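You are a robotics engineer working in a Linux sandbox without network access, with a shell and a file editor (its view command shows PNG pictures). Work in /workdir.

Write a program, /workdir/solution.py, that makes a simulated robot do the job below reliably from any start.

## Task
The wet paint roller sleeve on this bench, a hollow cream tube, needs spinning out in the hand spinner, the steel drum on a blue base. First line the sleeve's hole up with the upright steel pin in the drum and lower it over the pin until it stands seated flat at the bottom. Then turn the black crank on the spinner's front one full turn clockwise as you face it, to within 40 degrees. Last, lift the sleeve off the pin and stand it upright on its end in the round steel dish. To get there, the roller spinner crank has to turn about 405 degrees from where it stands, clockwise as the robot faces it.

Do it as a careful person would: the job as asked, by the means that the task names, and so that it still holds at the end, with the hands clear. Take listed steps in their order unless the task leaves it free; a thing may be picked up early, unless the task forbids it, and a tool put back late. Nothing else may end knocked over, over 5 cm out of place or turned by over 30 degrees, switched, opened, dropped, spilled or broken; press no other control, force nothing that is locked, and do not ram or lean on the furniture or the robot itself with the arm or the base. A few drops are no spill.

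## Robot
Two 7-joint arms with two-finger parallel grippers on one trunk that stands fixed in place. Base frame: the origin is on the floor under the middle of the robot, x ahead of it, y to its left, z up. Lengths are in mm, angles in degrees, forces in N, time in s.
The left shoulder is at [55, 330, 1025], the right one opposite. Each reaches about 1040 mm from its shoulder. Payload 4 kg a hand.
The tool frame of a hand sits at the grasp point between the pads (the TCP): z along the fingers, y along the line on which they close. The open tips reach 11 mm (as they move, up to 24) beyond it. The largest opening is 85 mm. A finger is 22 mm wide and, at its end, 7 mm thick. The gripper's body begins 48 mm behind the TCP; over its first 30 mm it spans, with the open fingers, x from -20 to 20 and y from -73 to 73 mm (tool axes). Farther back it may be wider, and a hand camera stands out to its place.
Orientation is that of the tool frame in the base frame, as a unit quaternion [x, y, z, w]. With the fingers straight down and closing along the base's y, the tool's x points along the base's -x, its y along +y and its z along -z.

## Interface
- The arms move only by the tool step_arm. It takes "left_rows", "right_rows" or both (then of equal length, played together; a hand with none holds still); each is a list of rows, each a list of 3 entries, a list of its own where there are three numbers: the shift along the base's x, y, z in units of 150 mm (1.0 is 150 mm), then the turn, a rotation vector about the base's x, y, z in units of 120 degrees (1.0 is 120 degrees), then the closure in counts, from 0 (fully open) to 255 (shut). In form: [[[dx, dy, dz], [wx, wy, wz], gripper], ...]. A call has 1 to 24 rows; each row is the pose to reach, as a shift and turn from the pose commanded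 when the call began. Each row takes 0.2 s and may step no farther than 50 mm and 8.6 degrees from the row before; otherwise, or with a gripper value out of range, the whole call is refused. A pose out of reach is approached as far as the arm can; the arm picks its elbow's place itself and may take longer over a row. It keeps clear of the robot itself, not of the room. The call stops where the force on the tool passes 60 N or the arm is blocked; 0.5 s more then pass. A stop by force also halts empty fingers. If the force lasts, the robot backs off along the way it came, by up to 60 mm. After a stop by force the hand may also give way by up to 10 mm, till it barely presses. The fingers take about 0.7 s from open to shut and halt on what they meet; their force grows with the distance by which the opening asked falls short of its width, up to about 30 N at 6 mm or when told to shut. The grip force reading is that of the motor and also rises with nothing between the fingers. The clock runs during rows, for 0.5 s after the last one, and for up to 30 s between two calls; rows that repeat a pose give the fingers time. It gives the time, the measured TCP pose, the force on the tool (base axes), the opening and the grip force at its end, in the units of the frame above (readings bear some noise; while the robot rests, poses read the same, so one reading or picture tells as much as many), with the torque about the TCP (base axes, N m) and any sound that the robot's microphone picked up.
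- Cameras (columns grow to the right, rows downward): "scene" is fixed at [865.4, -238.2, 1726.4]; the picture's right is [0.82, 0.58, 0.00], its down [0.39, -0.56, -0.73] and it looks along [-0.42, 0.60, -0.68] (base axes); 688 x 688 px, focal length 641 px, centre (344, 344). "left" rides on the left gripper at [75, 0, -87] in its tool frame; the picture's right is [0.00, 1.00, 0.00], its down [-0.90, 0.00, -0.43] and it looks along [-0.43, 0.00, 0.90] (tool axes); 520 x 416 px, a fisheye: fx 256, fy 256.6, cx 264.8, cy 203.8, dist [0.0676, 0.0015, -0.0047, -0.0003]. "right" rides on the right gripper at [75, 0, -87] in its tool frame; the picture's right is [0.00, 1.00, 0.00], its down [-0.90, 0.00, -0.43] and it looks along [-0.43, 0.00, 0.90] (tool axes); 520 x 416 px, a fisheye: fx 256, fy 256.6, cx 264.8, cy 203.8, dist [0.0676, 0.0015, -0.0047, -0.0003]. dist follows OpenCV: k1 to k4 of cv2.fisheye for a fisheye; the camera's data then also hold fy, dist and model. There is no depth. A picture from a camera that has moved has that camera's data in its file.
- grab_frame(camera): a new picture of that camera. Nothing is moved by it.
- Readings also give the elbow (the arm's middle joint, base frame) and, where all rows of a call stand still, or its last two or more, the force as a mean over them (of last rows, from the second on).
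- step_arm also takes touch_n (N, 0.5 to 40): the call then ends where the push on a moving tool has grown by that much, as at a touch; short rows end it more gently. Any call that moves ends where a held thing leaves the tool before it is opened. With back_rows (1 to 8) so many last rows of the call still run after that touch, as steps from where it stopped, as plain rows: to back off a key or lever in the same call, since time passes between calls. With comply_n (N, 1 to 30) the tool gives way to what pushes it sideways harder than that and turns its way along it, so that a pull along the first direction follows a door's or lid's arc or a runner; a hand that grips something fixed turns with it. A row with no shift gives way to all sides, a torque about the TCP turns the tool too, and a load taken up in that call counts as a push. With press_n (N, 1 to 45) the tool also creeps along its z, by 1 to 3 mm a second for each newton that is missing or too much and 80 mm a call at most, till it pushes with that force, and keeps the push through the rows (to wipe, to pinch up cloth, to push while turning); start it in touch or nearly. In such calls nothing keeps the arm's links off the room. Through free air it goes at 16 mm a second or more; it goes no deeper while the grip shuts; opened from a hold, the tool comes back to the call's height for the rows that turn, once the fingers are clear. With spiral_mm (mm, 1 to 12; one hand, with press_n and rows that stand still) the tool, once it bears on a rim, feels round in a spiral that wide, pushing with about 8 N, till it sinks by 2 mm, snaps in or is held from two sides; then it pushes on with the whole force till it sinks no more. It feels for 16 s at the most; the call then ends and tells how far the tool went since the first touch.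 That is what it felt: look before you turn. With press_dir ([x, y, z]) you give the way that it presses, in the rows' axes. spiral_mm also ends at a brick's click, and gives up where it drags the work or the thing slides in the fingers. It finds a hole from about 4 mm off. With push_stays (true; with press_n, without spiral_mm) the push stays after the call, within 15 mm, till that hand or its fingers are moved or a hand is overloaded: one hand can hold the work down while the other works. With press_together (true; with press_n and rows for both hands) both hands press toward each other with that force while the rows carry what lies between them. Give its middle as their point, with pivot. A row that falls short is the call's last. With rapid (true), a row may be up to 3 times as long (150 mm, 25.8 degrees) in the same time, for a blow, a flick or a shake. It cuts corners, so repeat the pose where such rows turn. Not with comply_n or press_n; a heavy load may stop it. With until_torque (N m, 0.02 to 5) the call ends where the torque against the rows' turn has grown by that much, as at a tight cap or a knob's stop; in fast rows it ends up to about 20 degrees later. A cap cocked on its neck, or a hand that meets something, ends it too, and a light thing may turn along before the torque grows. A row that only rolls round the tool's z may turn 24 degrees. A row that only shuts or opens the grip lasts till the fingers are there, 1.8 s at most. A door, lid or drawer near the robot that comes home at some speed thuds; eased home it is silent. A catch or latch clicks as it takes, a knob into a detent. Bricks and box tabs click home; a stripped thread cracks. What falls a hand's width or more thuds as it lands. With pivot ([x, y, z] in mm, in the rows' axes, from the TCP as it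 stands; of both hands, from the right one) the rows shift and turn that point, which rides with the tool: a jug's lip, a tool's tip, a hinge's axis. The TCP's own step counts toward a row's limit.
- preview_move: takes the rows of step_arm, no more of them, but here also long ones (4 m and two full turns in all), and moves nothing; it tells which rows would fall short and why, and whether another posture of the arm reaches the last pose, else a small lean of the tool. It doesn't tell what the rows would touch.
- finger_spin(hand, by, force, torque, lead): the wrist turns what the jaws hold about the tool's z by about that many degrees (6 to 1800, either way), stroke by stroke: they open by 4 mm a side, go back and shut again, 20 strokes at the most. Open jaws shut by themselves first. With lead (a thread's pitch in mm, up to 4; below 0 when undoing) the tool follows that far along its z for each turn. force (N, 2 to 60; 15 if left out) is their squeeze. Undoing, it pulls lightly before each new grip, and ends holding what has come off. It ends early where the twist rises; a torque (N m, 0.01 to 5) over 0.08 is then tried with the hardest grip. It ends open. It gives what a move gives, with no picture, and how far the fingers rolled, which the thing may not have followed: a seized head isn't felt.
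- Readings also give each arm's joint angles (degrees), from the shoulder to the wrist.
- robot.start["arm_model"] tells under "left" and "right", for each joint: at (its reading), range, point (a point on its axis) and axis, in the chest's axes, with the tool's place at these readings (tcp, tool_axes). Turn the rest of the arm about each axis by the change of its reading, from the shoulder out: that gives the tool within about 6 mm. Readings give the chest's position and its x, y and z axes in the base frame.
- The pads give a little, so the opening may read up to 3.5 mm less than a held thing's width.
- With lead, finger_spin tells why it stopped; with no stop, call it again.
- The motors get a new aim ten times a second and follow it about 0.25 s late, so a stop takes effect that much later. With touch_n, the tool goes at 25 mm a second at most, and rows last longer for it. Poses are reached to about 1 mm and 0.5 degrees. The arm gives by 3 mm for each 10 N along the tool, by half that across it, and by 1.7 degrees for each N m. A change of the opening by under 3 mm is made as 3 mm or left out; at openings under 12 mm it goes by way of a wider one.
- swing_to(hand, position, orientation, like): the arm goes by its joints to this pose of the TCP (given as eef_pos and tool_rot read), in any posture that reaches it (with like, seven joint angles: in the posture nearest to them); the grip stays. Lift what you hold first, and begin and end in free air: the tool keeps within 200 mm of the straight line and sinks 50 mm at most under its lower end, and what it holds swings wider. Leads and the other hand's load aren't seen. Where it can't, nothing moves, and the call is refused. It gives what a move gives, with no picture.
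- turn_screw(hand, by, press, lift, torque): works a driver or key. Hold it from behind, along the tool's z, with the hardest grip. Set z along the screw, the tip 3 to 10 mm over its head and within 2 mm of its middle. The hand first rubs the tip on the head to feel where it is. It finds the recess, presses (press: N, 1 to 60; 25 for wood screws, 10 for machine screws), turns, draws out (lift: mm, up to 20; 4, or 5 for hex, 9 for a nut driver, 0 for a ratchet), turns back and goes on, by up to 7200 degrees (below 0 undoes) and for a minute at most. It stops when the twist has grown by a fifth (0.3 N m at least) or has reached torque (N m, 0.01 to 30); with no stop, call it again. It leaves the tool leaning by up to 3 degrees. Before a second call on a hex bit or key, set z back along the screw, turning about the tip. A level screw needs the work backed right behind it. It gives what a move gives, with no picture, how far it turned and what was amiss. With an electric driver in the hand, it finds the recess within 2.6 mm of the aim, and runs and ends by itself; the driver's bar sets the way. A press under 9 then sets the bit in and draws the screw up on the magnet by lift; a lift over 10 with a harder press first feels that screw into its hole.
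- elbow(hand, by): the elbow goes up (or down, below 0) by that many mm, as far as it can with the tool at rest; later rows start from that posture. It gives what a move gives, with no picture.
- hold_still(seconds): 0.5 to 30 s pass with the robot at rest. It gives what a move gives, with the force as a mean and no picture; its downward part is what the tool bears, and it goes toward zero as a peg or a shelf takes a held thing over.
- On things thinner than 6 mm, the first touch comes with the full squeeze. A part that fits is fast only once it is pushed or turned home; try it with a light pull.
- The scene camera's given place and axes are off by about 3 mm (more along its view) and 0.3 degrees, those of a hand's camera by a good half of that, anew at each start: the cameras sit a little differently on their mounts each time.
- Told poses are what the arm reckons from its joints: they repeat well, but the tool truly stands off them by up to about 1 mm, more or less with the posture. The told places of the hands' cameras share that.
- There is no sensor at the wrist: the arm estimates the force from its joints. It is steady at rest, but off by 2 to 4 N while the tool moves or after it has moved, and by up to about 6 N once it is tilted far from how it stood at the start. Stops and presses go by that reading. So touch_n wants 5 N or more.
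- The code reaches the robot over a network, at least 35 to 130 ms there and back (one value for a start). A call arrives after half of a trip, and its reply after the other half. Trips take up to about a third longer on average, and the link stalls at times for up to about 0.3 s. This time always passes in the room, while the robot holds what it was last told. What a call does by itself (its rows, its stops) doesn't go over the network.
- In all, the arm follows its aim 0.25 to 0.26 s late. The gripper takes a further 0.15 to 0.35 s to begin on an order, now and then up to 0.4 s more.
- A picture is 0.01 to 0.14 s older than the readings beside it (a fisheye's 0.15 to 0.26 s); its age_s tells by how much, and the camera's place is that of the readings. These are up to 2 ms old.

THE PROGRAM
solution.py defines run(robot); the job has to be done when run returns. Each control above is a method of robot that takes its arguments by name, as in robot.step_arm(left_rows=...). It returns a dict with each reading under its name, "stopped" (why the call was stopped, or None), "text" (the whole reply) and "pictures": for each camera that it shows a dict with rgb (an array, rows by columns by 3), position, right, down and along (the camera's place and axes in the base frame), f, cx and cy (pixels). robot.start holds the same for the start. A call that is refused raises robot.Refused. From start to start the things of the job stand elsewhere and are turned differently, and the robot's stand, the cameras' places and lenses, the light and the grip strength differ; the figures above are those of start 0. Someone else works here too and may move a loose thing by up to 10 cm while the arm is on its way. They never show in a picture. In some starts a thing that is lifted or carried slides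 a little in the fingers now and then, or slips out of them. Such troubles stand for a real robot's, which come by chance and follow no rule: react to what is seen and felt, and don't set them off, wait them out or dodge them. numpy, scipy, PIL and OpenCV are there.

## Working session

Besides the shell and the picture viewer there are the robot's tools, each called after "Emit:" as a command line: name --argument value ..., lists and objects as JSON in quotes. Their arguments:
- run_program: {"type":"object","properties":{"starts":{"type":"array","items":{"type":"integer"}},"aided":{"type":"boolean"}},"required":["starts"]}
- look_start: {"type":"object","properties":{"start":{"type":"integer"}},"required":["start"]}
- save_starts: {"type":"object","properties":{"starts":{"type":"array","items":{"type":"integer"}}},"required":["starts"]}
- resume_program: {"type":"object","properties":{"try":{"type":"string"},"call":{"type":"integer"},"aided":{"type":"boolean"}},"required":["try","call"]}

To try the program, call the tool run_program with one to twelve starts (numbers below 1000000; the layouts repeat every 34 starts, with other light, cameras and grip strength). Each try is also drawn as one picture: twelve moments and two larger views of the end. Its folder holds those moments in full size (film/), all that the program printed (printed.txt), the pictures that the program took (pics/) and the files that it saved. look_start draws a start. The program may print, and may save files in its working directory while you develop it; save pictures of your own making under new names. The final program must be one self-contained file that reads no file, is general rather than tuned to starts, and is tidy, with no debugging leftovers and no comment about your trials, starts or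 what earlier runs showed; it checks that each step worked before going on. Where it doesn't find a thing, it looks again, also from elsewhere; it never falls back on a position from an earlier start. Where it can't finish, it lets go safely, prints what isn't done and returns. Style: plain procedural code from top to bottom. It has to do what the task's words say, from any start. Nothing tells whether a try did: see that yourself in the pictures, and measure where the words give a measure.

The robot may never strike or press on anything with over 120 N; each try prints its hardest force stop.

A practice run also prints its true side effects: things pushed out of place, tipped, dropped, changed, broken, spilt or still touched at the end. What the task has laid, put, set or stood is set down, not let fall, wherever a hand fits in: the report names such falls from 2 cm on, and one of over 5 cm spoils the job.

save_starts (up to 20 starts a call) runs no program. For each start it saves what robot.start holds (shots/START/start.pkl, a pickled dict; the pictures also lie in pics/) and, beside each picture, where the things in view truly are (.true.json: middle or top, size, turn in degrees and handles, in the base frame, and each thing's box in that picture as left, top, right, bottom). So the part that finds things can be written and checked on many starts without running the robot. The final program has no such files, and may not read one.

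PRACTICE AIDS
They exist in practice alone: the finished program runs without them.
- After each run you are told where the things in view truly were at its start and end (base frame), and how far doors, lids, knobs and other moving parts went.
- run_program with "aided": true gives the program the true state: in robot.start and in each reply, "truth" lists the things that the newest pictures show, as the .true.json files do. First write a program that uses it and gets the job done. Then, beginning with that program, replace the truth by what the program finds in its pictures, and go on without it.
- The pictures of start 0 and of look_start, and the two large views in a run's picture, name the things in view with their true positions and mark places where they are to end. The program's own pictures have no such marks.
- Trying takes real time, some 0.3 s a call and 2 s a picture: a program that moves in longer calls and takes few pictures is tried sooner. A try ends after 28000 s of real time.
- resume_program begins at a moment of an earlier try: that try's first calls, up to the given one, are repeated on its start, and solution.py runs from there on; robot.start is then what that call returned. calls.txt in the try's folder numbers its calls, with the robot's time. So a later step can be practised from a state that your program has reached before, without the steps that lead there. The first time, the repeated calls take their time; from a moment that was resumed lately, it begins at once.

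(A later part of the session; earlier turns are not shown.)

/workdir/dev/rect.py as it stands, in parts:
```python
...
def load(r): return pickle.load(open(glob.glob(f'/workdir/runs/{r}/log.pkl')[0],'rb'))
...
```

```bash
cd /workdir; cat dev/p9_aided.py; cat dev/fake.py dev/tr.py dev/geo.py dev/rect.py dev/show.py
```

```text
import pickle, time
LOG = []
def tr(job, name):
    for t in job['now'].get('truth', []):
        job.setdefault('T', {})[t['name']] = t
    return job['T'][name]

def snap(job, tag, cams=None):
    for c in cams or [job['hand']]:
        r = job['robot'].grab_frame(camera=c)
        job['now'].update(r)
        LOG.append((tag, c, r['pictures'][c], {k: v for k, v in job['now'].items() if k not in ('pictures', 'text', 'arm_model')}))
        tr(job, 'wet roller sleeve')
    pickle.dump(LOG, open('log.pkl', 'wb'))

def say(job, tag):
    n, h = job['now'], job['hand']
    print(tag, 't', n['t'], str(n['stopped'])[:60], to_bench(job, n[h + '_eef_pos']).round(1), 'F', n[h + '_wrist_force'], 'w', n[h + '_gripper_width'], n[h + '_gripper_force'], np.round(n[h + '_joint angles']))

def go(job, hand, options):
    t = time.process_time()
    stops, poses = plan_swing(job, hand, options)
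    print('plan', job['dbg'], 'az %d/%d cpu %.1f' % (wrap(poses[0][3] - job['yaw']), poses[0][4], time.process_time() - t), '; pred', stops[-1].round())
    swing(job, hand, stops, poses[0])
    return poses[0]

def carry(job, hand, options, keep):
    t = time.process_time()
    poses = plan_carry(job, hand, options)
    print('plan', job['dbg'], 'az %d cpu %.1f' % (wrap(poses[-1][3] - job['yaw']), time.process_time() - t))
    move(job, hand, poses[:len(poses) - keep], 30, 6, short=False)
    return poses[-1]

def run(robot):
    np.set_printoptions(suppress=True)
    job = new_job(robot)
    job['origin'] = np.array(tr(job, 'roller spinner spindle')['pivot']) * [1, 1, 0]
    job['yaw'] = yaw = azimuth(tr(job, 'roller spinner crank')['axis'])
    hand = job['hand'] = 'left' if job['origin'][1] > 0 else 'right'
    idle = 'left' if hand == 'right' else 'right'
    side = 1 if idle == 'left' else -1
    here = pose_now(job, idle)
    if here[1] * side < 250:
        move(job, idle, [make_pose([330, here[1] + 60 * side, 1212], 180, 0), make_pose([290, 250 * side, 1212], 180, 0)])
    AZ = range(-60, 121, 15)
    pin = job['origin']
    C = lambda: np.array(tr(job, 'wet roller sleeve')['centre'])
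    Z = lambda: 'dz %.0f tilt %s' % (C()[2] + 68 - job['now'][hand + '_eef_pos'][2], tr(job, 'wet roller sleeve')['tilt'])
    def pick(lift):
        for k in range(6):
            if tr(job, 'wet roller sleeve')['tilt'] > 10:
                snap(job, 'lying', [hand, 'scene']); return None
            top = job['sleeve'] = C() + 90 * UP
            job['held'] = None
            pose = go(job, hand, [(abs(t - 41) / 5, [(make_pose(top + 60 * UP, yaw + a, t), 75, ()), (make_pose(top - 22 * UP, yaw + a, t), 75, ('sleeve',)), (make_pose(top + lift * UP, yaw + a, t), 50, ('sleeve',))]) for a in AZ for t in (41, 35, 48)])
            say(job, 'hover'); snap(job, 'hover', [hand, 'scene'])
            if np.linalg.norm(C() + 90 * UP - top) > 3:
                print('MOVED', to_bench(job, top), to_bench(job, C())); continue
            move(job, hand, [raised(pose, top[2] - 22)], 20); snap(job, 'down')
            if np.linalg.norm(C() + 90 * UP - top) > 3:
                print('MOVED LATE', to_bench(job, top), to_bench(job, C())); move(job, hand, [pose]); continue
            play(job, hand, [raised(pose, top[2] - 22)] * 2, 119); say(job, 'shut')
            job['held'] = np.array([22 * UP, -158 * UP]) @ tool_axes(pose)
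            move(job, hand, [raised(pose, top[2] + lift)], 20); say(job, 'lift ' + Z()); snap(job, 'lift')
            if C()[2] + 68 - job['now'][hand + '_eef_pos'][2] > -25:
                return pose
            play(job, hand, [pose_now(job, hand)], 30); move(job, hand, [pose])
    play(job, hand, [pose_now(job, hand)], 30)
    pose = go(job, hand, [(abs(a - 30) / 30, [(make_pose(pin + 1230 * UP, yaw + a, 41), 75, ())]) for a in AZ])
    say(job, 'pinlook'); snap(job, 'pinlook', [hand, 'scene'])
    pose = pick(60)
    if pose is None: return
    pose = carry(job, hand, [(0, [(make_pose(pin + 1305 * UP, yaw + a, pose[4]), 50, ()), (make_pose(pin + 1160 * UP, yaw + a, pose[4]), 75, ('sleeve',))]) for a in AZ], 1)
    say(job, 'overpin ' + Z()); snap(job, 'overpin', [hand, 'scene'])
    move(job, hand, [raised(pose, 1150)], 10, touch_n=8); say(job, 'seat ' + Z()); snap(job, 'seat')
    if abs(C()[2] - 1092) > 5: return
    play(job, hand, [pose_now(job, hand)], 30)
    job['held'] = None; job['sleeve'] = pin + 1182 * UP
    move(job, hand, [raised(pose, 1242)], 30); snap(job, 'seated')
    handle = lambda a, dz=0: to_base(job, [-188, -60 * np.cos(np.radians(a)), 975 - 60 * np.sin(np.radians(a)) + np.interp((a + 5) % 360, [0, 73, 180, 253], [11, -3, -3, 11]) + dz])
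    pose = go(job, hand, [(0, [(make_pose(handle(-45, 80), yaw + f, t), 75, ())] + [(make_pose(handle(a), yaw + f, t), 22, ('crank',)) for a in range(-45, 316, 30)]) for f, t in ((0, 41), (0, 30), (0, 20), (0, 12), (180, 0), (180, -15))])
    say(job, 'crankhover'); snap(job, 'crankhover', [hand, 'scene'])
    P = lambda a, dz=0: make_pose(handle(a, dz), pose[3], pose[4])
    move(job, hand, [P(-45)], 20)
    play(job, hand, [P(-45)] * 2, 201); say(job, 'crankshut')
    a = -45
    while a < 350:
        b = min(a + 135, 355)
        st = play(job, hand, [P(x) for x in np.linspace(a, b, 16)[1:]], origin=P(a)); a = b
        say(job, 'crank %d true %s' % (a, tr(job, 'roller spinner crank')['now']))
        if st: break
    play(job, hand, [pose_now(job, hand)], 30)
    move(job, hand, [raised(P(a), 1100)], 20); snap(job, 'cranked', [hand, 'scene'])
    pose = pick(125)
    if pose is None: return
    for k in range(3):
        dish = np.array(tr(job, 'steel parts dish')['centre']) * [1, 1, 0]
        pose = carry(job, hand, [(0, [(make_pose(dish + 1120 * UP, yaw + a, pose[4]), 50, ()), (make_pose(dish + 1050 * UP, yaw + a, pose[4]), 75, ('sleeve',))]) for a in range(-120, 151, 15)], 1)
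        say(job, 'overdish ' + Z()); snap(job, 'overdish', [hand, 'scene'])
        if np.linalg.norm(np.array(tr(job, 'steel parts dish')['centre']) * [1, 1, 0] - dish) < 3: break
        print('MOVED DISH')
    move(job, hand, [raised(pose, 1035)], 10, touch_n=7); say(job, 'set ' + Z())
    play(job, hand, [pose_now(job, hand)], 30)
    move(job, hand, [raised(pose, 1190)], 20); snap(job, 'end', [hand, 'scene'])


_run = run
def run(robot):
    import contextlib
    with open('out.txt', 'w') as f, contextlib.redirect_stdout(f):
        _run(robot)
import sys,copy,io,contextlib;sys.path.insert(0,'/workdir')
from tr import *
import solution as S
from scipy.spatial.transform import Rotation as Rot
class Fake:
    class Refused(Exception): pass
    def __init__(s,n):
        s.start=start(n);s.T=truth(n);s.start['truth']=list(s.T.values());s.job=S.new_job(s);s.now=s.job['now'];s.held=None
    def step_arm(s,left_rows=None,right_rows=None,**k):
        h='left' if left_rows else 'right';rows=left_rows or right_rows
        assert len(rows)<=24
        p,R=S.tool_frame(s.job,h);lp,lR=p,R
        for d,w,g in rows:
            P=p+150*np.array(d);Q=Rot.from_rotvec(np.array(w)*120,degrees=True).as_matrix()@R
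            assert np.linalg.norm(P-lp)<=50 and np.degrees(Rot.from_matrix(Q@lR.T).magnitude())<=8.6
            lp,lR=P,Q
            s.now[h+'_eef_pos']=P;s.now[h+'_tool_rot']=Rot.from_matrix(Q).as_quat()
            q,_=S.reach(s.job,h,np.array(s.now[h+'_joint angles']),S.pose_now(s.job,h))
            if q is None: print('UNREACH')
            else: s.now[h+'_joint angles']=q
            sl=s.T['wet roller sleeve']
            if g<60: s.held=None
            elif s.held is None and np.linalg.norm(P-sl['centre'])<90: s.held=sl['centre']-P
            if s.held is not None: sl['centre']=P+s.held+[0,0,10*('touch_n' in k)]
        s.now['stopped']=None
        return dict(s.now)
    def swing_to(s,hand,position,orientation,like):
        s.now[hand+'_eef_pos']=np.array(position);s.now[hand+'_tool_rot']=orientation;s.now[hand+'_joint angles']=like
        return dict(s.now)
    def grab_frame(s,camera): return dict(s.now)
if __name__=='__main__':
  S.snap=lambda *a:0;S.say=lambda *a:0
  for n in (map(int,sys.argv[1:]) if sys.argv[1:] else range(34)):
    o=io.StringIO()
    with contextlib.redirect_stdout(o):
        try: S._run(Fake(n))
        except Exception as e: print('plan FAIL',repr(e))
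    print(n,' | '.join(l[5:].split(';')[0].replace('np.float64','').replace('(','').replace(')','').replace(',','').replace(' cpu ',' t') for l in o.getvalue().splitlines() if l.startswith('plan')),o.getvalue().count('UNREACH'))
import json,pickle,numpy as np
def truth(s):
    T={}
    for c in ('left','right','scene'):
        for t in json.load(open(f'/workdir/shots/{s}/pics/000_{c}.true.json'))['things']:
            T[t['name']]=t
    return T
def start(s): return pickle.load(open(f'/workdir/shots/{s}/start.pkl','rb'))
def frame(s):
    T=truth(s)
    p=np.array(T['roller spinner spindle']['pivot']);p[2]=0
    u=np.array(T['roller spinner crank']['axis']);u/=np.linalg.norm(u)
    v=np.cross([0,0,1],u)
    return p,np.array([u,v,[0,0,1]]).T
from tr import *
import cv2
def project(c,P):
    d=np.asarray(P,float)-c['position']
    x,y,z=d@c['right'],d@c['down'],d@c['along']
    if c.get('model')=='fisheye':
        r=np.hypot(x,y)+1e-9;t=np.arctan2(r,z);k=c['dist'];t2=t*t
        td=t*(1+t2*(k[0]+t2*(k[1]+t2*(k[2]+t2*k[3]))))
        return np.stack([c['cx']+c['f']*td*x/r,c['cy']+c['fy']*td*y/r],-1),t<1.4
    return np.stack([c['cx']+c['f']*x/z,c['cy']+c['f']*y/z],-1),z>20
def circ(c,r,n=64): 
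    a=np.linspace(0,2*np.pi,n+1);return np.array(c)+np.stack([r*np.cos(a),r*np.sin(a),0*a],-1)
def line(a,b): return np.linspace(a,b,60)
def box(lo,hi):
    L=[]
    for ax in range(3):
        o=[i for i in range(3) if i!=ax]
        for a in (lo,hi):
            for b in (lo,hi):
                p=np.zeros(3);p[o[0]]=a[o[0]];p[o[1]]=b[o[1]];q=p.copy();p[ax]=lo[ax];q[ax]=hi[ax];L.append(line(p,q))
    return L
def draw(im,c,L,p,R,k=1,col=(0,255,0)):
    for l in L:
        uv,ok=project(c,l@R.T+p);uv=(uv*k-0.5)
        for i in range(len(l)-1):
            if ok[i] and ok[i+1] and abs(uv[i:i+2]).max()<1e4: cv2.line(im,tuple((uv[i]*16).astype(int)),tuple((uv[i+1]*16).astype(int)),col,1,cv2.LINE_AA,4)
def sray(s,px):
    c=start(s)['pictures']['scene'];p,R=frame(s)
    d=c['along']+c['right']*(px[0]-c['cx'])/c['f']+c['down']*(px[1]-c['cy'])/c['f']
    return R.T@(c['position']-p),R.T@d/np.linalg.norm(d)
def tri(obs):
    A=np.zeros((3,3));b=np.zeros(3);rs=[sray(s,px) for s,px in obs]
    for o,d in rs: M=np.eye(3)-np.outer(d,d);A+=M;b+=M@o
    x=np.linalg.solve(A,b);return x,np.array([np.linalg.norm(np.cross(x-o,d)) for o,d in rs])
def onz(s,px,z,ax=2):
    o,d=sray(s,px);return o+d*(z-o[ax])/d[ax]
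import sys,pickle,cv2,numpy as np,glob
from geo import project
def load(r): return pickle.load(open(glob.glob(f'/workdir/runs/{r}/log.pkl')[0],'rb'))
def rect(p,c,half,k,R=np.eye(3)):
    g=np.arange(-half*k,half*k)/k;X,Y=np.meshgrid(g,g)
    P=np.stack([X,Y,0*X],-1)@R.T+c
    uv=project(p,P)[0].astype(np.float32)
    return cv2.remap(p['rgb'][:,:,::-1],uv[...,0],uv[...,1],cv2.INTER_CUBIC)
if __name__=='__main__':
  ims=[]
  for r,tags in (('007_start1',['down','g112','g118','g124','overpin','overpin-','pinlook-']),('005_start25',['lift','lift_','overpin-']),('007_start27',['g106','g112']),('006_start27',['lift_','overpin-','seated'])):
    L=load(r)
    for t in tags:
        tag,c,p,n=[l for l in L if l[0]==t.rstrip('-_') and l[1]!='scene'][0]
        T={x['name']:x for x in n['truth']}
        cc=np.array(T['wet roller sleeve']['centre'])+[0,0,90]
        if t.endswith('-'): cc=np.array(T['roller spinner spindle']['pivot']);cc[2]=1122
        if t.endswith('_'): cc[2]-=180
        r_=p['right'];R=np.array([r_,np.cross([0,0,-1],r_),[0,0,1]]).T
        im=rect(p,cc,38,5,R);im=(255*(im/255.)**0.6).astype(np.uint8)
        for x in range(-30,31,5): cv2.line(im,(190+5*x,186),(190+5*x,194+(x%10==0)*5),(0,255,0));cv2.line(im,(186,190+5*x),(194+(x%10==0)*5,190+5*x),(0,255,0))
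        cv2.putText(im,t+' %.1f'%n[c+'_gripper_width'],(5,20),0,0.6,(0,255,255),2);ims.append(im)
  cv2.imwrite('v.jpg',np.vstack([np.hstack(ims[i:i+5]) for i in range(0,15,5)]))
import sys,pickle,cv2,numpy as np,glob
ims=[]
for a in sys.argv[1:]:
    if a.isdigit(): L=pickle.load(open(glob.glob(f'/workdir/runs/{int(a):03d}_*/log.pkl')[0],'rb'));continue
    sc=a.endswith('@');a=a.rstrip('@')
    for tag,c,p,n in L:
        if tag==a and (c=='scene')==sc:
            im=p['rgb'][:,:,::-1].copy()
            if sc: im=cv2.copyMakeBorder(cv2.resize(im,(416,416),interpolation=cv2.INTER_AREA),0,0,0,104,0)
            cv2.putText(im,tag,(5,20),0,0.6,(0,255,255),2);ims.append(im)
while len(ims)%3: ims.append(ims[0]*0)
cv2.imwrite('/workdir/dev/v.jpg',np.vstack([np.hstack(ims[i:i+3]) for i in range(0,len(ims),3)]))
```

```bash
cd /workdir/runs; for s in 7 21 14; do echo == $s; cut -c1-210 009_start$s/out.txt; done
```

```text
== 7
plan (np.float64(2.6), 104, 79, 1) az 30/41 cpu 0.1 ; pred [ -7. -14.  59.  92. -21.  70.  56.]
pinlook t 12.8 None [  -0.3    0.  1230.1] F [-0.6, 0.4, -3.5] w 75.2 0.1 [ -7. -14.  59.  92. -21.  70.  55.]
plan (np.float64(1.2), 45, 45, 1) az 15/41 cpu 1.1 ; pred [-25.  26.  39.  78. -44.  49.  45.]
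hover t 16.8 None [ 271.    91.8 1119.9] F [-1.0, 0.5, -3.4] w 75.2 0.1 [-25.  26.  37.  78. -43.  49.  44.]
shut t 19.7 None [ 270.9   91.4 1040.5] F [-2.5, 0.9, -1.9] w 47.2 6.5 [-29.  28.  31.  88. -51.  37.  55.]
lift dz -2 tilt 1 t 21.1 None [ 270.5   91.4 1117.5] F [-0.6, 1.4, -5.1] w 47.2 4.9 [-26.  26.  36.  79. -42.  47.  45.]
plan (np.float64(1.8), 24, 4) az 45 cpu 0.3
overpin dz -192 tilt 0 t 23.0 stopped in row 5 (right hand): the held thing left the tool; [ 271.1   90.8 1230.1] F [-1.5, 1.4, -3.0] w 45.2 0.0 [-28.  26.  40.  58. -39.  67.  34.]
seat dz -112 tilt 0 t 36.2 None [   0.2    0.4 1150.2] F [0.3, 1.6, -1.1] w 45.2 0.1 [-47.   3.  40.  99. -44.  80.  96.]
== 21
plan (np.float64(3.4), 90, 90, 1) az 30/41 cpu 0.1 ; pred [ 18.  28.   0.  49.  42. 102. -84.]
pinlook t 15.9 None [   0.2   -0.2 1229.2] F [-1.1, -0.7, 0.5] w 75.2 0.0 [ 20.  28.   3.  49.  40. 101. -84.]
plan (np.float64(10.8), 9, 40, 2) az -60/35 cpu 0.7 ; pred [-25.  32.  -0.  59. -25.  63.  46.]
hover t 25.6 None [ 193.8   12.9 1120.9] F [-1.1, 0.6, 1.2] w 75.2 0.0 [-25.  32.  -1.  59. -24.  63.  46.]
shut t 29.2 None [ 193.7   12.6 1039.3] F [-2.8, -0.6, 5.2] w 47.1 4.1 [-27.  34.  -3.  71. -26.  50.  52.]
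lift dz -79 tilt 0 t 31.1 stopped in row 5 (left hand): the held thing left the tool;  [ 193.3   13.2 1117.3] F [-1.4, 1.0, -0.1] w 45.2 0.0 [-26.  32.  -1.  59. -24.  62.  46.]
plan (np.float64(10.9), 8, 39, 1) az -60/35 cpu 0.6 ; pred [-25.  32.  -0.  59. -24.  63.  46.]
hover t 35.4 None [ 192.8   12.  1120. ] F [-2.4, 0.5, 0.7] w 75.2 0.2 [-26.  32.  -1.  59. -24.  62.  46.]
shut t 38.9 None [ 193.3   12.4 1037.6] F [-1.4, 0.2, 2.2] w 47.1 3.8 [-27.  34.  -4.  71. -26.  50.  52.]
lift dz 0 tilt 0 t 40.4 None [ 192.8   11.7 1119.8] F [-1.1, 0.0, -0.7] w 46.7 2.6 [-26.  32.  -2.  58. -23.  63.  45.]
plan (np.float64(2.9), 22, 45) az 15 cpu 0.2
overpin dz -6 tilt 2 t 45.5 None [  -0.4   -0.5 1305. ] F [-0.4, -1.5, -0.9] w 46.7 2.5 [ 24.  27.  23.  34.  22. 104. -56.]
seat dz -4 tilt 0 t 52.5 stopped in row 16 (left hand): the force on the tool changed [   1.6    0.6 1165. ] F [-0.7, -2.3, -0.1] w 46.7 4.5 [ 30.  21.  25.  70.  24.  78. -70.]
plan (np.float64(9.1), 12, 45, 2) az 0/41 cpu 0.5 ; pred [  43.   13.    0.   94.   42.   76. -100.]
crankhover t 61.4 None [-188.4  -42.7 1108.4] F [-1.7, -1.4, 1.9] w 75.2 0.1 [  43.   13.   -1.   94.   43.   76. -100.]
crankshut t 64.5 None [-187.2  -42.8 1028.1] F [-2.2, -0.8, 1.3] w 22.0 10.4 [  43.   18.   -0.  104.   46.   66. -110.]
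crank 90 true 87.2 t 68.7 None [-188.1   -2.5  910.3] F [2.2, -3.6, 0.4] w 21.7 10.7 [  46.   25.    4.  121.   57.   49. -132.]
crank 225 true 219.5 t 73.0 None [-187.5   46.3 1023.6] F [-8.6, 1.1, -0.3] w 22.0 11.4 [  44.    8.    2.  118.   47.   63. -113.]
crank 355 true 354.1 t 76.6 None [-187.   -59.5  991.8] F [-2.6, 1.9, 3.6] w 22.0 11.0 [  45.   22.    2.  104.   47.   62. -114.]
plan (np.float64(1.5), 34, 45, 2) az 15/41 cpu 0.9 ; pred [ 18.  20.   0.  60.  40.  90. -74.]
hover t 85.8 None [   0.8   -0.4 1241.7] F [-2.2, -1.7, 1.0] w 74.9 0.1 [ 16.  20.  -2.  60.  41.  90. -74.]
shut t 89.3 None [  -0.2   -0.8 1160.5] F [-1.7, -1.5, 3.5] w 48.8 5.7 [ 17.  20.  -2.  75.  41.  79. -84.]
lift dz -2 tilt 1 t 91.7 None [   0.7   -0.4 1305.5] F [-1.4, -1.4, -1.5] w 47.1 4.8 [ 18.  23.  -0.  43.  41. 100. -65.]
plan (np.float64(0.7), 28, 4) az 45 cpu 0.2
overdish dz -3 tilt 0 t 95.5 None [ -11.3  236.6 1120. ] F [-1.7, -1.9, -0.6] w 47.1 5.4 [   8.    8.    8.   99.   41.   78. -101.]
set dz -2 tilt 0 t 99.5 stopped in row 8 (left hand): the force on the tool changed  [ -11.1  236.8 1054.2] F [-1.5, -1.2, -1.1] w 47.1 6.1 [   8.   11.    8.  107.   43.   68. -109.]
== 14
plan (np.float64(4.1), 104, 27, 1) az 30/41 cpu 0.2 ; pred [  4. -13.  77.  88. -23.  74.  63.]
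pinlook t 16.2 None [  -0.    -0.1 1229.6] F [0.6, 1.7, -1.6] w 75.2 0.0 [  6. -14.  77.  88. -21.  74.  61.]
plan (np.float64(1.2), 36, 36, 1) az 90/41 cpu 0.6 ; pred [-32.  31.  34.  70. -55.  98. 108.]
hover t 20.5 None [ 109.   271.7 1120.4] F [1.3, 0.4, -0.8] w 75.2 0.1 [-33.  30.  32.  69. -54.  97. 107.]
shut t 23.8 None [ 110.   271.2 1039.5] F [-0.5, 1.2, 3.4] w 48.4 6.6 [-33.  33.  30.  80. -55.  88. 116.]
lift dz -2 tilt 1 t 25.5 None [ 108.5  271.6 1118.5] F [0.2, 0.4, -0.8] w 48.0 4.7 [-33.  30.  31.  70. -54.  97. 107.]
plan (np.float64(1.9), 26, 39) az 45 cpu 0.3
overpin dz -2 tilt 1 t 29.4 None [  -0.3    0.  1304.7] F [1.9, 2.7, -3.6] w 48.0 4.8 [-56.  11.  47.  64. -53. 111.  85.]
seat dz -1 tilt 1 t 36.5 stopped in row 16 (right hand): the force on the tool change [   0.2   -0.1 1161.3] F [0.9, -0.1, -1.0] w 47.5 7.2 [-50.  10.  48.  92. -47.  90. 102.]
plan (np.float64(18.8), 9, 33, 1) az -180/-15 cpu 0.7 ; pred [-142.  -17.  -31.  108.  -23.   81. -111.]
crankhover t 51.4 None [-187.9  -43.1 1108.4] F [-0.2, -0.1, 0.5] w 75.2 0.0 [-136.  -16.  -27.  108.  -21.   80. -113.]
crankshut t 54.7 None [-187.7  -42.4 1028.6] F [0.3, 0.3, 0.8] w 21.6 8.0 [-136.  -13.  -31.  121.  -22.   64. -111.]
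crank 90 true 87.6 t 58.5 None [-187.7   -2.   911.6] F [-2.6, -2.7, -0.3] w 21.1 9.7 [-128.   -4.  -38.  141.  -24.   34. -116.]
crank 225 true 222.4 t 62.1 None [-188.5   45.  1023.3] F [3.2, 4.5, -2.3] w 21.6 9.6 [-127.  -25.  -30.  127.  -26.   68. -118.]
crank 355 true 354.0 t 65.9 None [-187.5  -59.2  991.1] F [0.5, 4.2, 1.0] w 21.6 9.7 [-129.   -7.  -26.  125.  -20.   55. -112.]
plan (np.float64(4.7), 34, 31, 2) az -45/41 cpu 1.4 ; pred [-39.  -7.   1.  91.  33.  70. -54.]
hover t 76.9 None [   0.7    0.8 1242.2] F [0.7, 1.8, -1.6] w 74.8 0.0 [-41.  -7.  -1.  91.  32.  70. -54.]
shut t 80.6 None [   0.4    0.8 1160.4] F [0.8, 0.7, 1.7] w 47.5 3.7 [-42.  -7.  -1. 106.  36.  57. -63.]
lift dz -13 tilt 3 t 82.9 None [   1.5    0.6 1306.1] F [0.2, 0.8, -3.3] w 46.9 3.4 [-40.  -5.  -0.  77.  31.  80. -48.]
plan (np.float64(0.9), 29, 6) az 0 cpu 0.3
overdish dz -25 tilt 4 t 87.0 None [ -95.2  218.6 1120.4] F [-0.7, -0.2, -1.6] w 46.9 2.9 [-26. -24. -13. 123.  22.  47. -42.]
set dz -24 tilt 4 t 90.2 stopped in row 6 (right hand): the force on the tool changed [ -92.9  219.2 1078.1] F [-1.2, 0.6, -1.1] w 47.3 4.4 [-29. -22. -16. 130.  25.  38. -48.]
```

```bash
cd /workdir/runs; ls 007_start1 009_start7; cut -c1-190 007_start1/printed.txt | head -40; cut -c1-190 008_start25/printed.txt | head -50; cat 009_start7/calls.txt | cut -c1-150
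```

```text
007_start1:
calls.txt
film
film.png
log.pkl
out.txt
pics
printed.txt
solution.py

009_start7:
calls.txt
film
film.png
log.pkl
out.txt
pics
printed.txt
solution.py
Traceback (most recent call last):
  File "solution.py", line 353, in run
    _run(robot)
    ~~~~^^^^^^^
  File "solution.py", line 332, in run
    pose = go(job, hand, [(0, [(make_pose(top + 60 * UP, yaw + a, TILT), 85, ()), (make_pose(top - 22 * UP, yaw + a, TILT), 85, ('sleeve',)), (make_pose(top + 120 * UP, yaw + a, TILT), 58, (
  File "solution.py", line 262, in go
    way = poses[:len(poses) - keep]
                 ~~~^^^^^^^
TypeError: object of type 'NoneType' has no len()
1 2.5 s step_arm
2 3.7 s step_arm
3 12.8 s swing_to
4 12.8 s grab_frame
5 12.9 s grab_frame
6 16.8 s swing_to
7 16.9 s grab_frame
8 17.0 s grab_frame
9 18.6 s step_arm
10 18.7 s grab_frame
11 19.7 s step_arm
12 21.1 s step_arm
13 21.2 s grab_frame
14 23.0 s step_arm
15 23.1 s grab_frame
16 23.2 s grab_frame
17 29.7 s step_arm
18 36.2 s step_arm
19 36.4 s grab_frame
```

```bash
cd /workdir/runs; for s in 0 1 8 18 27; do echo == $s; grep -E "^(shut|lift|overpin|seat|overdish|set|MOVED)" 009_start$s/out.txt | sed -e 's/\[[^]]*\]$//' -e 's/stopped in row/row/' | cut -c1-170; done; python3 -c "
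import json
T=json.load(open('/workdir/shots/0/pics/000_scene.true.json'))
for t in T['things']: print(t)
"
```

```text
== 0
shut t 18.2 None [ 273.2  164.8 1039.3] F [1.7, 0.5, -1.2] w 48.0 7.8 
lift dz -2 tilt 0 t 19.7 None [ 274.4  165.  1118.3] F [1.5, 0.3, -5.1] w 46.4 6.0 
overpin dz -2 tilt 1 t 23.5 None [   0.2    0.5 1305.8] F [0.4, 0.3, -4.4] w 46.4 4.7 
seat dz -3 tilt 0 t 30.5 row 16 (left hand): the force on the tool changed [  -0.8   -0.1 1162.7] F [1.4, 0.3, -1.9] w 46.4 4.6 
shut t 66.7 None [  -0.4   -1.  1162.3] F [0.8, 0.1, -1.0] w 47.3 13.8 
lift dz -2 tilt 1 t 69.0 None [   0.8   -2.4 1304.9] F [1.7, 0.0, -5.1] w 46.9 4.7 
overdish dz -2 tilt 1 t 73.1 None [-102.1  242.7 1120.4] F [1.0, -0.1, -4.0] w 46.9 4.9 
set dz -3 tilt 1 t 77.0 row 8 (left hand): the force on the tool changed  [-100.3  243.7 1054.6] F [1.1, -0.8, -4.3] w 46.9 10.1 
== 1
shut t 20.0 None [  45.1  261.2 1038.8] F [-2.3, 1.1, 2.8] w 49.9 8.2 
lift dz -1 tilt 0 t 21.7 None [  44.1  260.9 1119. ] F [0.4, 0.3, -2.5] w 47.6 5.3 
overpin dz -1 tilt 0 t 25.9 None [  -0.2   -0.8 1304.9] F [1.7, 1.7, -2.4] w 47.6 4.5 
seat dz -0 tilt 0 t 33.1 row 16 (right hand): the force on the tool change [   0.4    0.3 1160.4] F [-0.4, -0.3, -0.9] w 48.0 5.7 
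shut t 72.5 None [  -0.1   -0.6 1161.2] F [0.7, 1.5, 0.1] w 48.0 5.3 
lift dz -1 tilt 0 t 74.8 None [  -0.2   -0.1 1306. ] F [0.4, 0.7, -3.6] w 47.6 4.7 
overdish dz -2 tilt 0 t 80.3 None [-186.7  331.8 1120. ] F [0.9, 0.6, -2.4] w 47.6 4.6 
set dz -2 tilt 1 t 84.4 row 9 (right hand): the force on the tool changed [-186.3  330.9 1053.5] F [0.6, 1.7, -2.6] w 47.6 4.4 
== 8
shut t 16.5 None [ -20.4  262.5 1038.4] F [1.8, -1.0, 2.7] w 47.4 3.9 
lift dz -0 tilt 1 t 18.0 None [ -20.9  262.4 1119.5] F [0.4, -1.1, 0.2] w 46.4 3.4 
overpin dz -0 tilt 1 t 23.4 None [  -0.4   -0.4 1305.3] F [1.3, 0.1, 0.4] w 46.4 3.2 
seat dz -0 tilt 0 t 30.4 row 16 (left hand): the force on the tool changed [   0.4    0.3 1160.2] F [-0.2, -2.2, 0.8] w 46.7 5.0 
shut t 65.9 None [  -0.     0.8 1161.4] F [0.3, -1.2, 6.0] w 48.6 5.6 
lift dz -3 tilt 1 t 68.2 None [  -0.6    0.8 1304.8] F [1.2, 0.8, 2.0] w 47.4 4.2 
overdish dz -3 tilt 1 t 73.1 None [-180.   280.2 1121.2] F [1.2, -0.3, 1.3] w 47.4 4.3 
set dz -3 tilt 1 t 77.0 row 8 (left hand): the force on the tool changed  [-179.8  280.2 1055.3] F [-1.1, 0.3, 1.4] w 46.7 6.1 
== 18
shut t 17.6 None [  58.8  289.7 1039.2] F [-0.3, -1.7, 1.8] w 46.8 5.6 
lift dz -1 tilt 0 t 19.2 None [  58.8  289.9 1118.8] F [-1.0, -4.3, -1.8] w 46.4 3.5 
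overpin dz -4 tilt 1 t 24.0 row 19 (right hand): the held thing left the tool [   0.5    1.6 1305.7] F [0.9, -3.1, 0.0] w 46.4 3.2 
seat dz -3 tilt 0 t 31.0 row 16 (right hand): the force on the tool change [   0.4    0.2 1162.8] F [1.3, -1.8, 0.7] w 46.4 3.8 
shut t 64.2 None [  -1.2    1.6 1160.8] F [0.5, -2.4, 6.2] w 46.8 2.6 
lift dz -0 tilt 1 t 66.5 None [  -0.5    2.6 1305.4] F [0.0, -1.0, 1.2] w 45.6 4.3 
overdish dz -7 tilt 3 t 69.3 row 10 (right hand): the held thing left the tool [-149.1  250.4 1305.7] F [1.3, -0.8, 0.4] w 45.6 4.1 
set dz -6 tilt 1 t 81.2 row 13 (right hand): the force on the tool change [-149.8  254.2 1058.6] F [1.5, -0.7, 0.0] w 45.6 4.0 
== 27
shut t 13.7 None [  99.7  234.7 1038.6] F [3.5, -2.5, 1.2] w 46.8 4.2 
lift dz -1 tilt 0 t 15.3 None [  99.3  235.4 1119.1] F [3.3, -1.0, -1.4] w 46.8 3.0 
overpin dz -1 tilt 0 t 20.9 None [   0.3    0.1 1305.8] F [-1.1, -1.6, -0.6] w 46.8 3.5 
seat dz -1 tilt 0 t 27.9 row 16 (left hand): the force on the tool changed [   0.2    0.  1160.6] F [-0.7, -0.4, 1.4] w 46.8 6.9 
shut t 61.6 None [   0.5    0.3 1160.9] F [-0.6, 2.3, 1.2] w 48.1 5.9 
lift dz -1 tilt 0 t 64.0 None [   0.3   -0.3 1305.9] F [-2.1, 1.7, -1.5] w 46.8 3.4 
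overdish dz -1 tilt 1 t 69.5 None [-158.1  233.8 1120.2] F [1.1, -0.7, -0.5] w 46.8 3.5 
set dz -1 tilt 0 t 73.5 row 9 (left hand): the force on the tool changed  [-157.3  233.9 1052.6] F [1.2, 0.1, -2.1] w 46.8 4.5 
{'name': 'wet roller sleeve', 'centre': [740.0, 606.0, 970.0], 'size': [58.0, 58.0, 180.0], 'yaw': 162.0, 'tilt': 0, 'foot_top_z': [880.0, 1060.0], 'box': [548, 312, 611, 414]}
{'name': 'roller spinner spindle floor', 'top': [663.0, 296.0, 1002.0], 'size': [70.0, 70.0], 'yaw': -45.0}
{'name': 'roller spinner crank', 'centre': [572.0, 171.0, 999.0], 'handles': [[569.0, 141.0, 1017.0]], 'moves': 'turns', 'axis': [0.71, 0.71, 0.0], 'pivot': [578.0, 210.0, 975.0], 'now': -45.0, 'shut_open': [0.0, 360.0], 'box': [305, 467, 366, 502]}
{'name': 'steel parts dish', 'centre': [420.0, 396.0, 901.0], 'size': [150.0, 146.0, 42.0], 'yaw': 129.0, 'tilt': 0, 'foot_top_z': [880.0, 922.0], 'box': [306, 349, 391, 419]}
{'name': 'paint shaker timer dial', 'centre': [303.0, 479.0, 1160.0], 'handles': [[300.0, 477.0, 1160.0]], 'moves': 'turns', 'axis': [0.71, 0.71, 0.0], 'pivot': [313.0, 490.0, 1160.0], 'now': 0.0, 'shut_open': [0.0, 240.0], 'box': [313, 208, 329, 230]}
{'name': 'paint shaker stop button', 'centre': [328.0, 469.0, 1070.0], 'moves': 'slides', 'axis': [0.71, 0.71, 0.0], 'now': -0.0, 'shut_open': [0.0, 4.0], 'box': [326, 265, 333, 278]}
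{'name': 'paint shaker start button', 'centre': [292.0, 504.0, 1070.0], 'moves': 'slides', 'axis': [0.71, 0.71, 0.0], 'now': -0.0, 'shut_open': [0.0, 4.0], 'box': [322, 248, 328, 261]}
{'name': 'paint shaker door', 'centre': [162.0, 631.0, 1131.0], 'handles': [[213.0, 524.0, 1130.0]], 'moves': 'turns', 'axis': [0.0, 0.0, -1.0], 'pivot': [53.0, 736.0, 880.0], 'now': 0.0, 'shut_open': [0.0, 110.0], 'box': [290, 67, 324, 279]}
{'name': 'barn red paint can', 'centre': [175.0, 486.0, 941.0], 'size': [106.0, 106.0, 123.0], 'yaw': -45.0, 'tilt': 0, 'foot_top_z': [880.0, 1003.0], 'box': [243, 252, 302, 334]}
{'name': 'paint shaker handle', 'centre': [312.0, 732.0, 1341.0], 'handles': [[334.0, 709.0, 1365.0]], 'moves': 'turns', 'axis': [0.0, 0.0, -1.0], 'pivot': [285.0, 759.0, 1310.0], 'now': 0.0, 'shut_open': [0.0, 1440.0], 'box': [397, 31, 425, 82]}
{'name': 'paint shaker clamp plate', 'centre': [285.0, 759.0, 1177.0], 'moves': 'slides', 'axis': [0.0, 0.0, -1.0], 'now': 0.0, 'shut_open': [0.0, 50.0]}
{'name': 'sky blue paint can', 'centre': [83.0, 578.0, 941.0], 'size': [106.0, 106.0, 123.0], 'yaw': -45.0, 'tilt': 0, 'foot_top_z': [880.0, 1003.0], 'box': [240, 217, 294, 266]}
{'name': 'paint shaker cradle', 'centre': [285.0, 759.0, 1084.0], 'moves': 'slides', 'axis': [0.71, 0.71, 0.0], 'now': -0.0, 'shut_open': [-12.0, 12.0], 'box': [398, 73, 411, 83]}
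{'name': 'roller spinner spindle', 'centre': [663.0, 296.0, 1039.0], 'moves': 'turns', 'axis': [0.0, 0.0, 1.0], 'pivot': [663.0, 296.0, 1030.0], 'now': -180.0, 'shut_open': [0.0, 360.0], 'box': [424, 386, 474, 460]}
```

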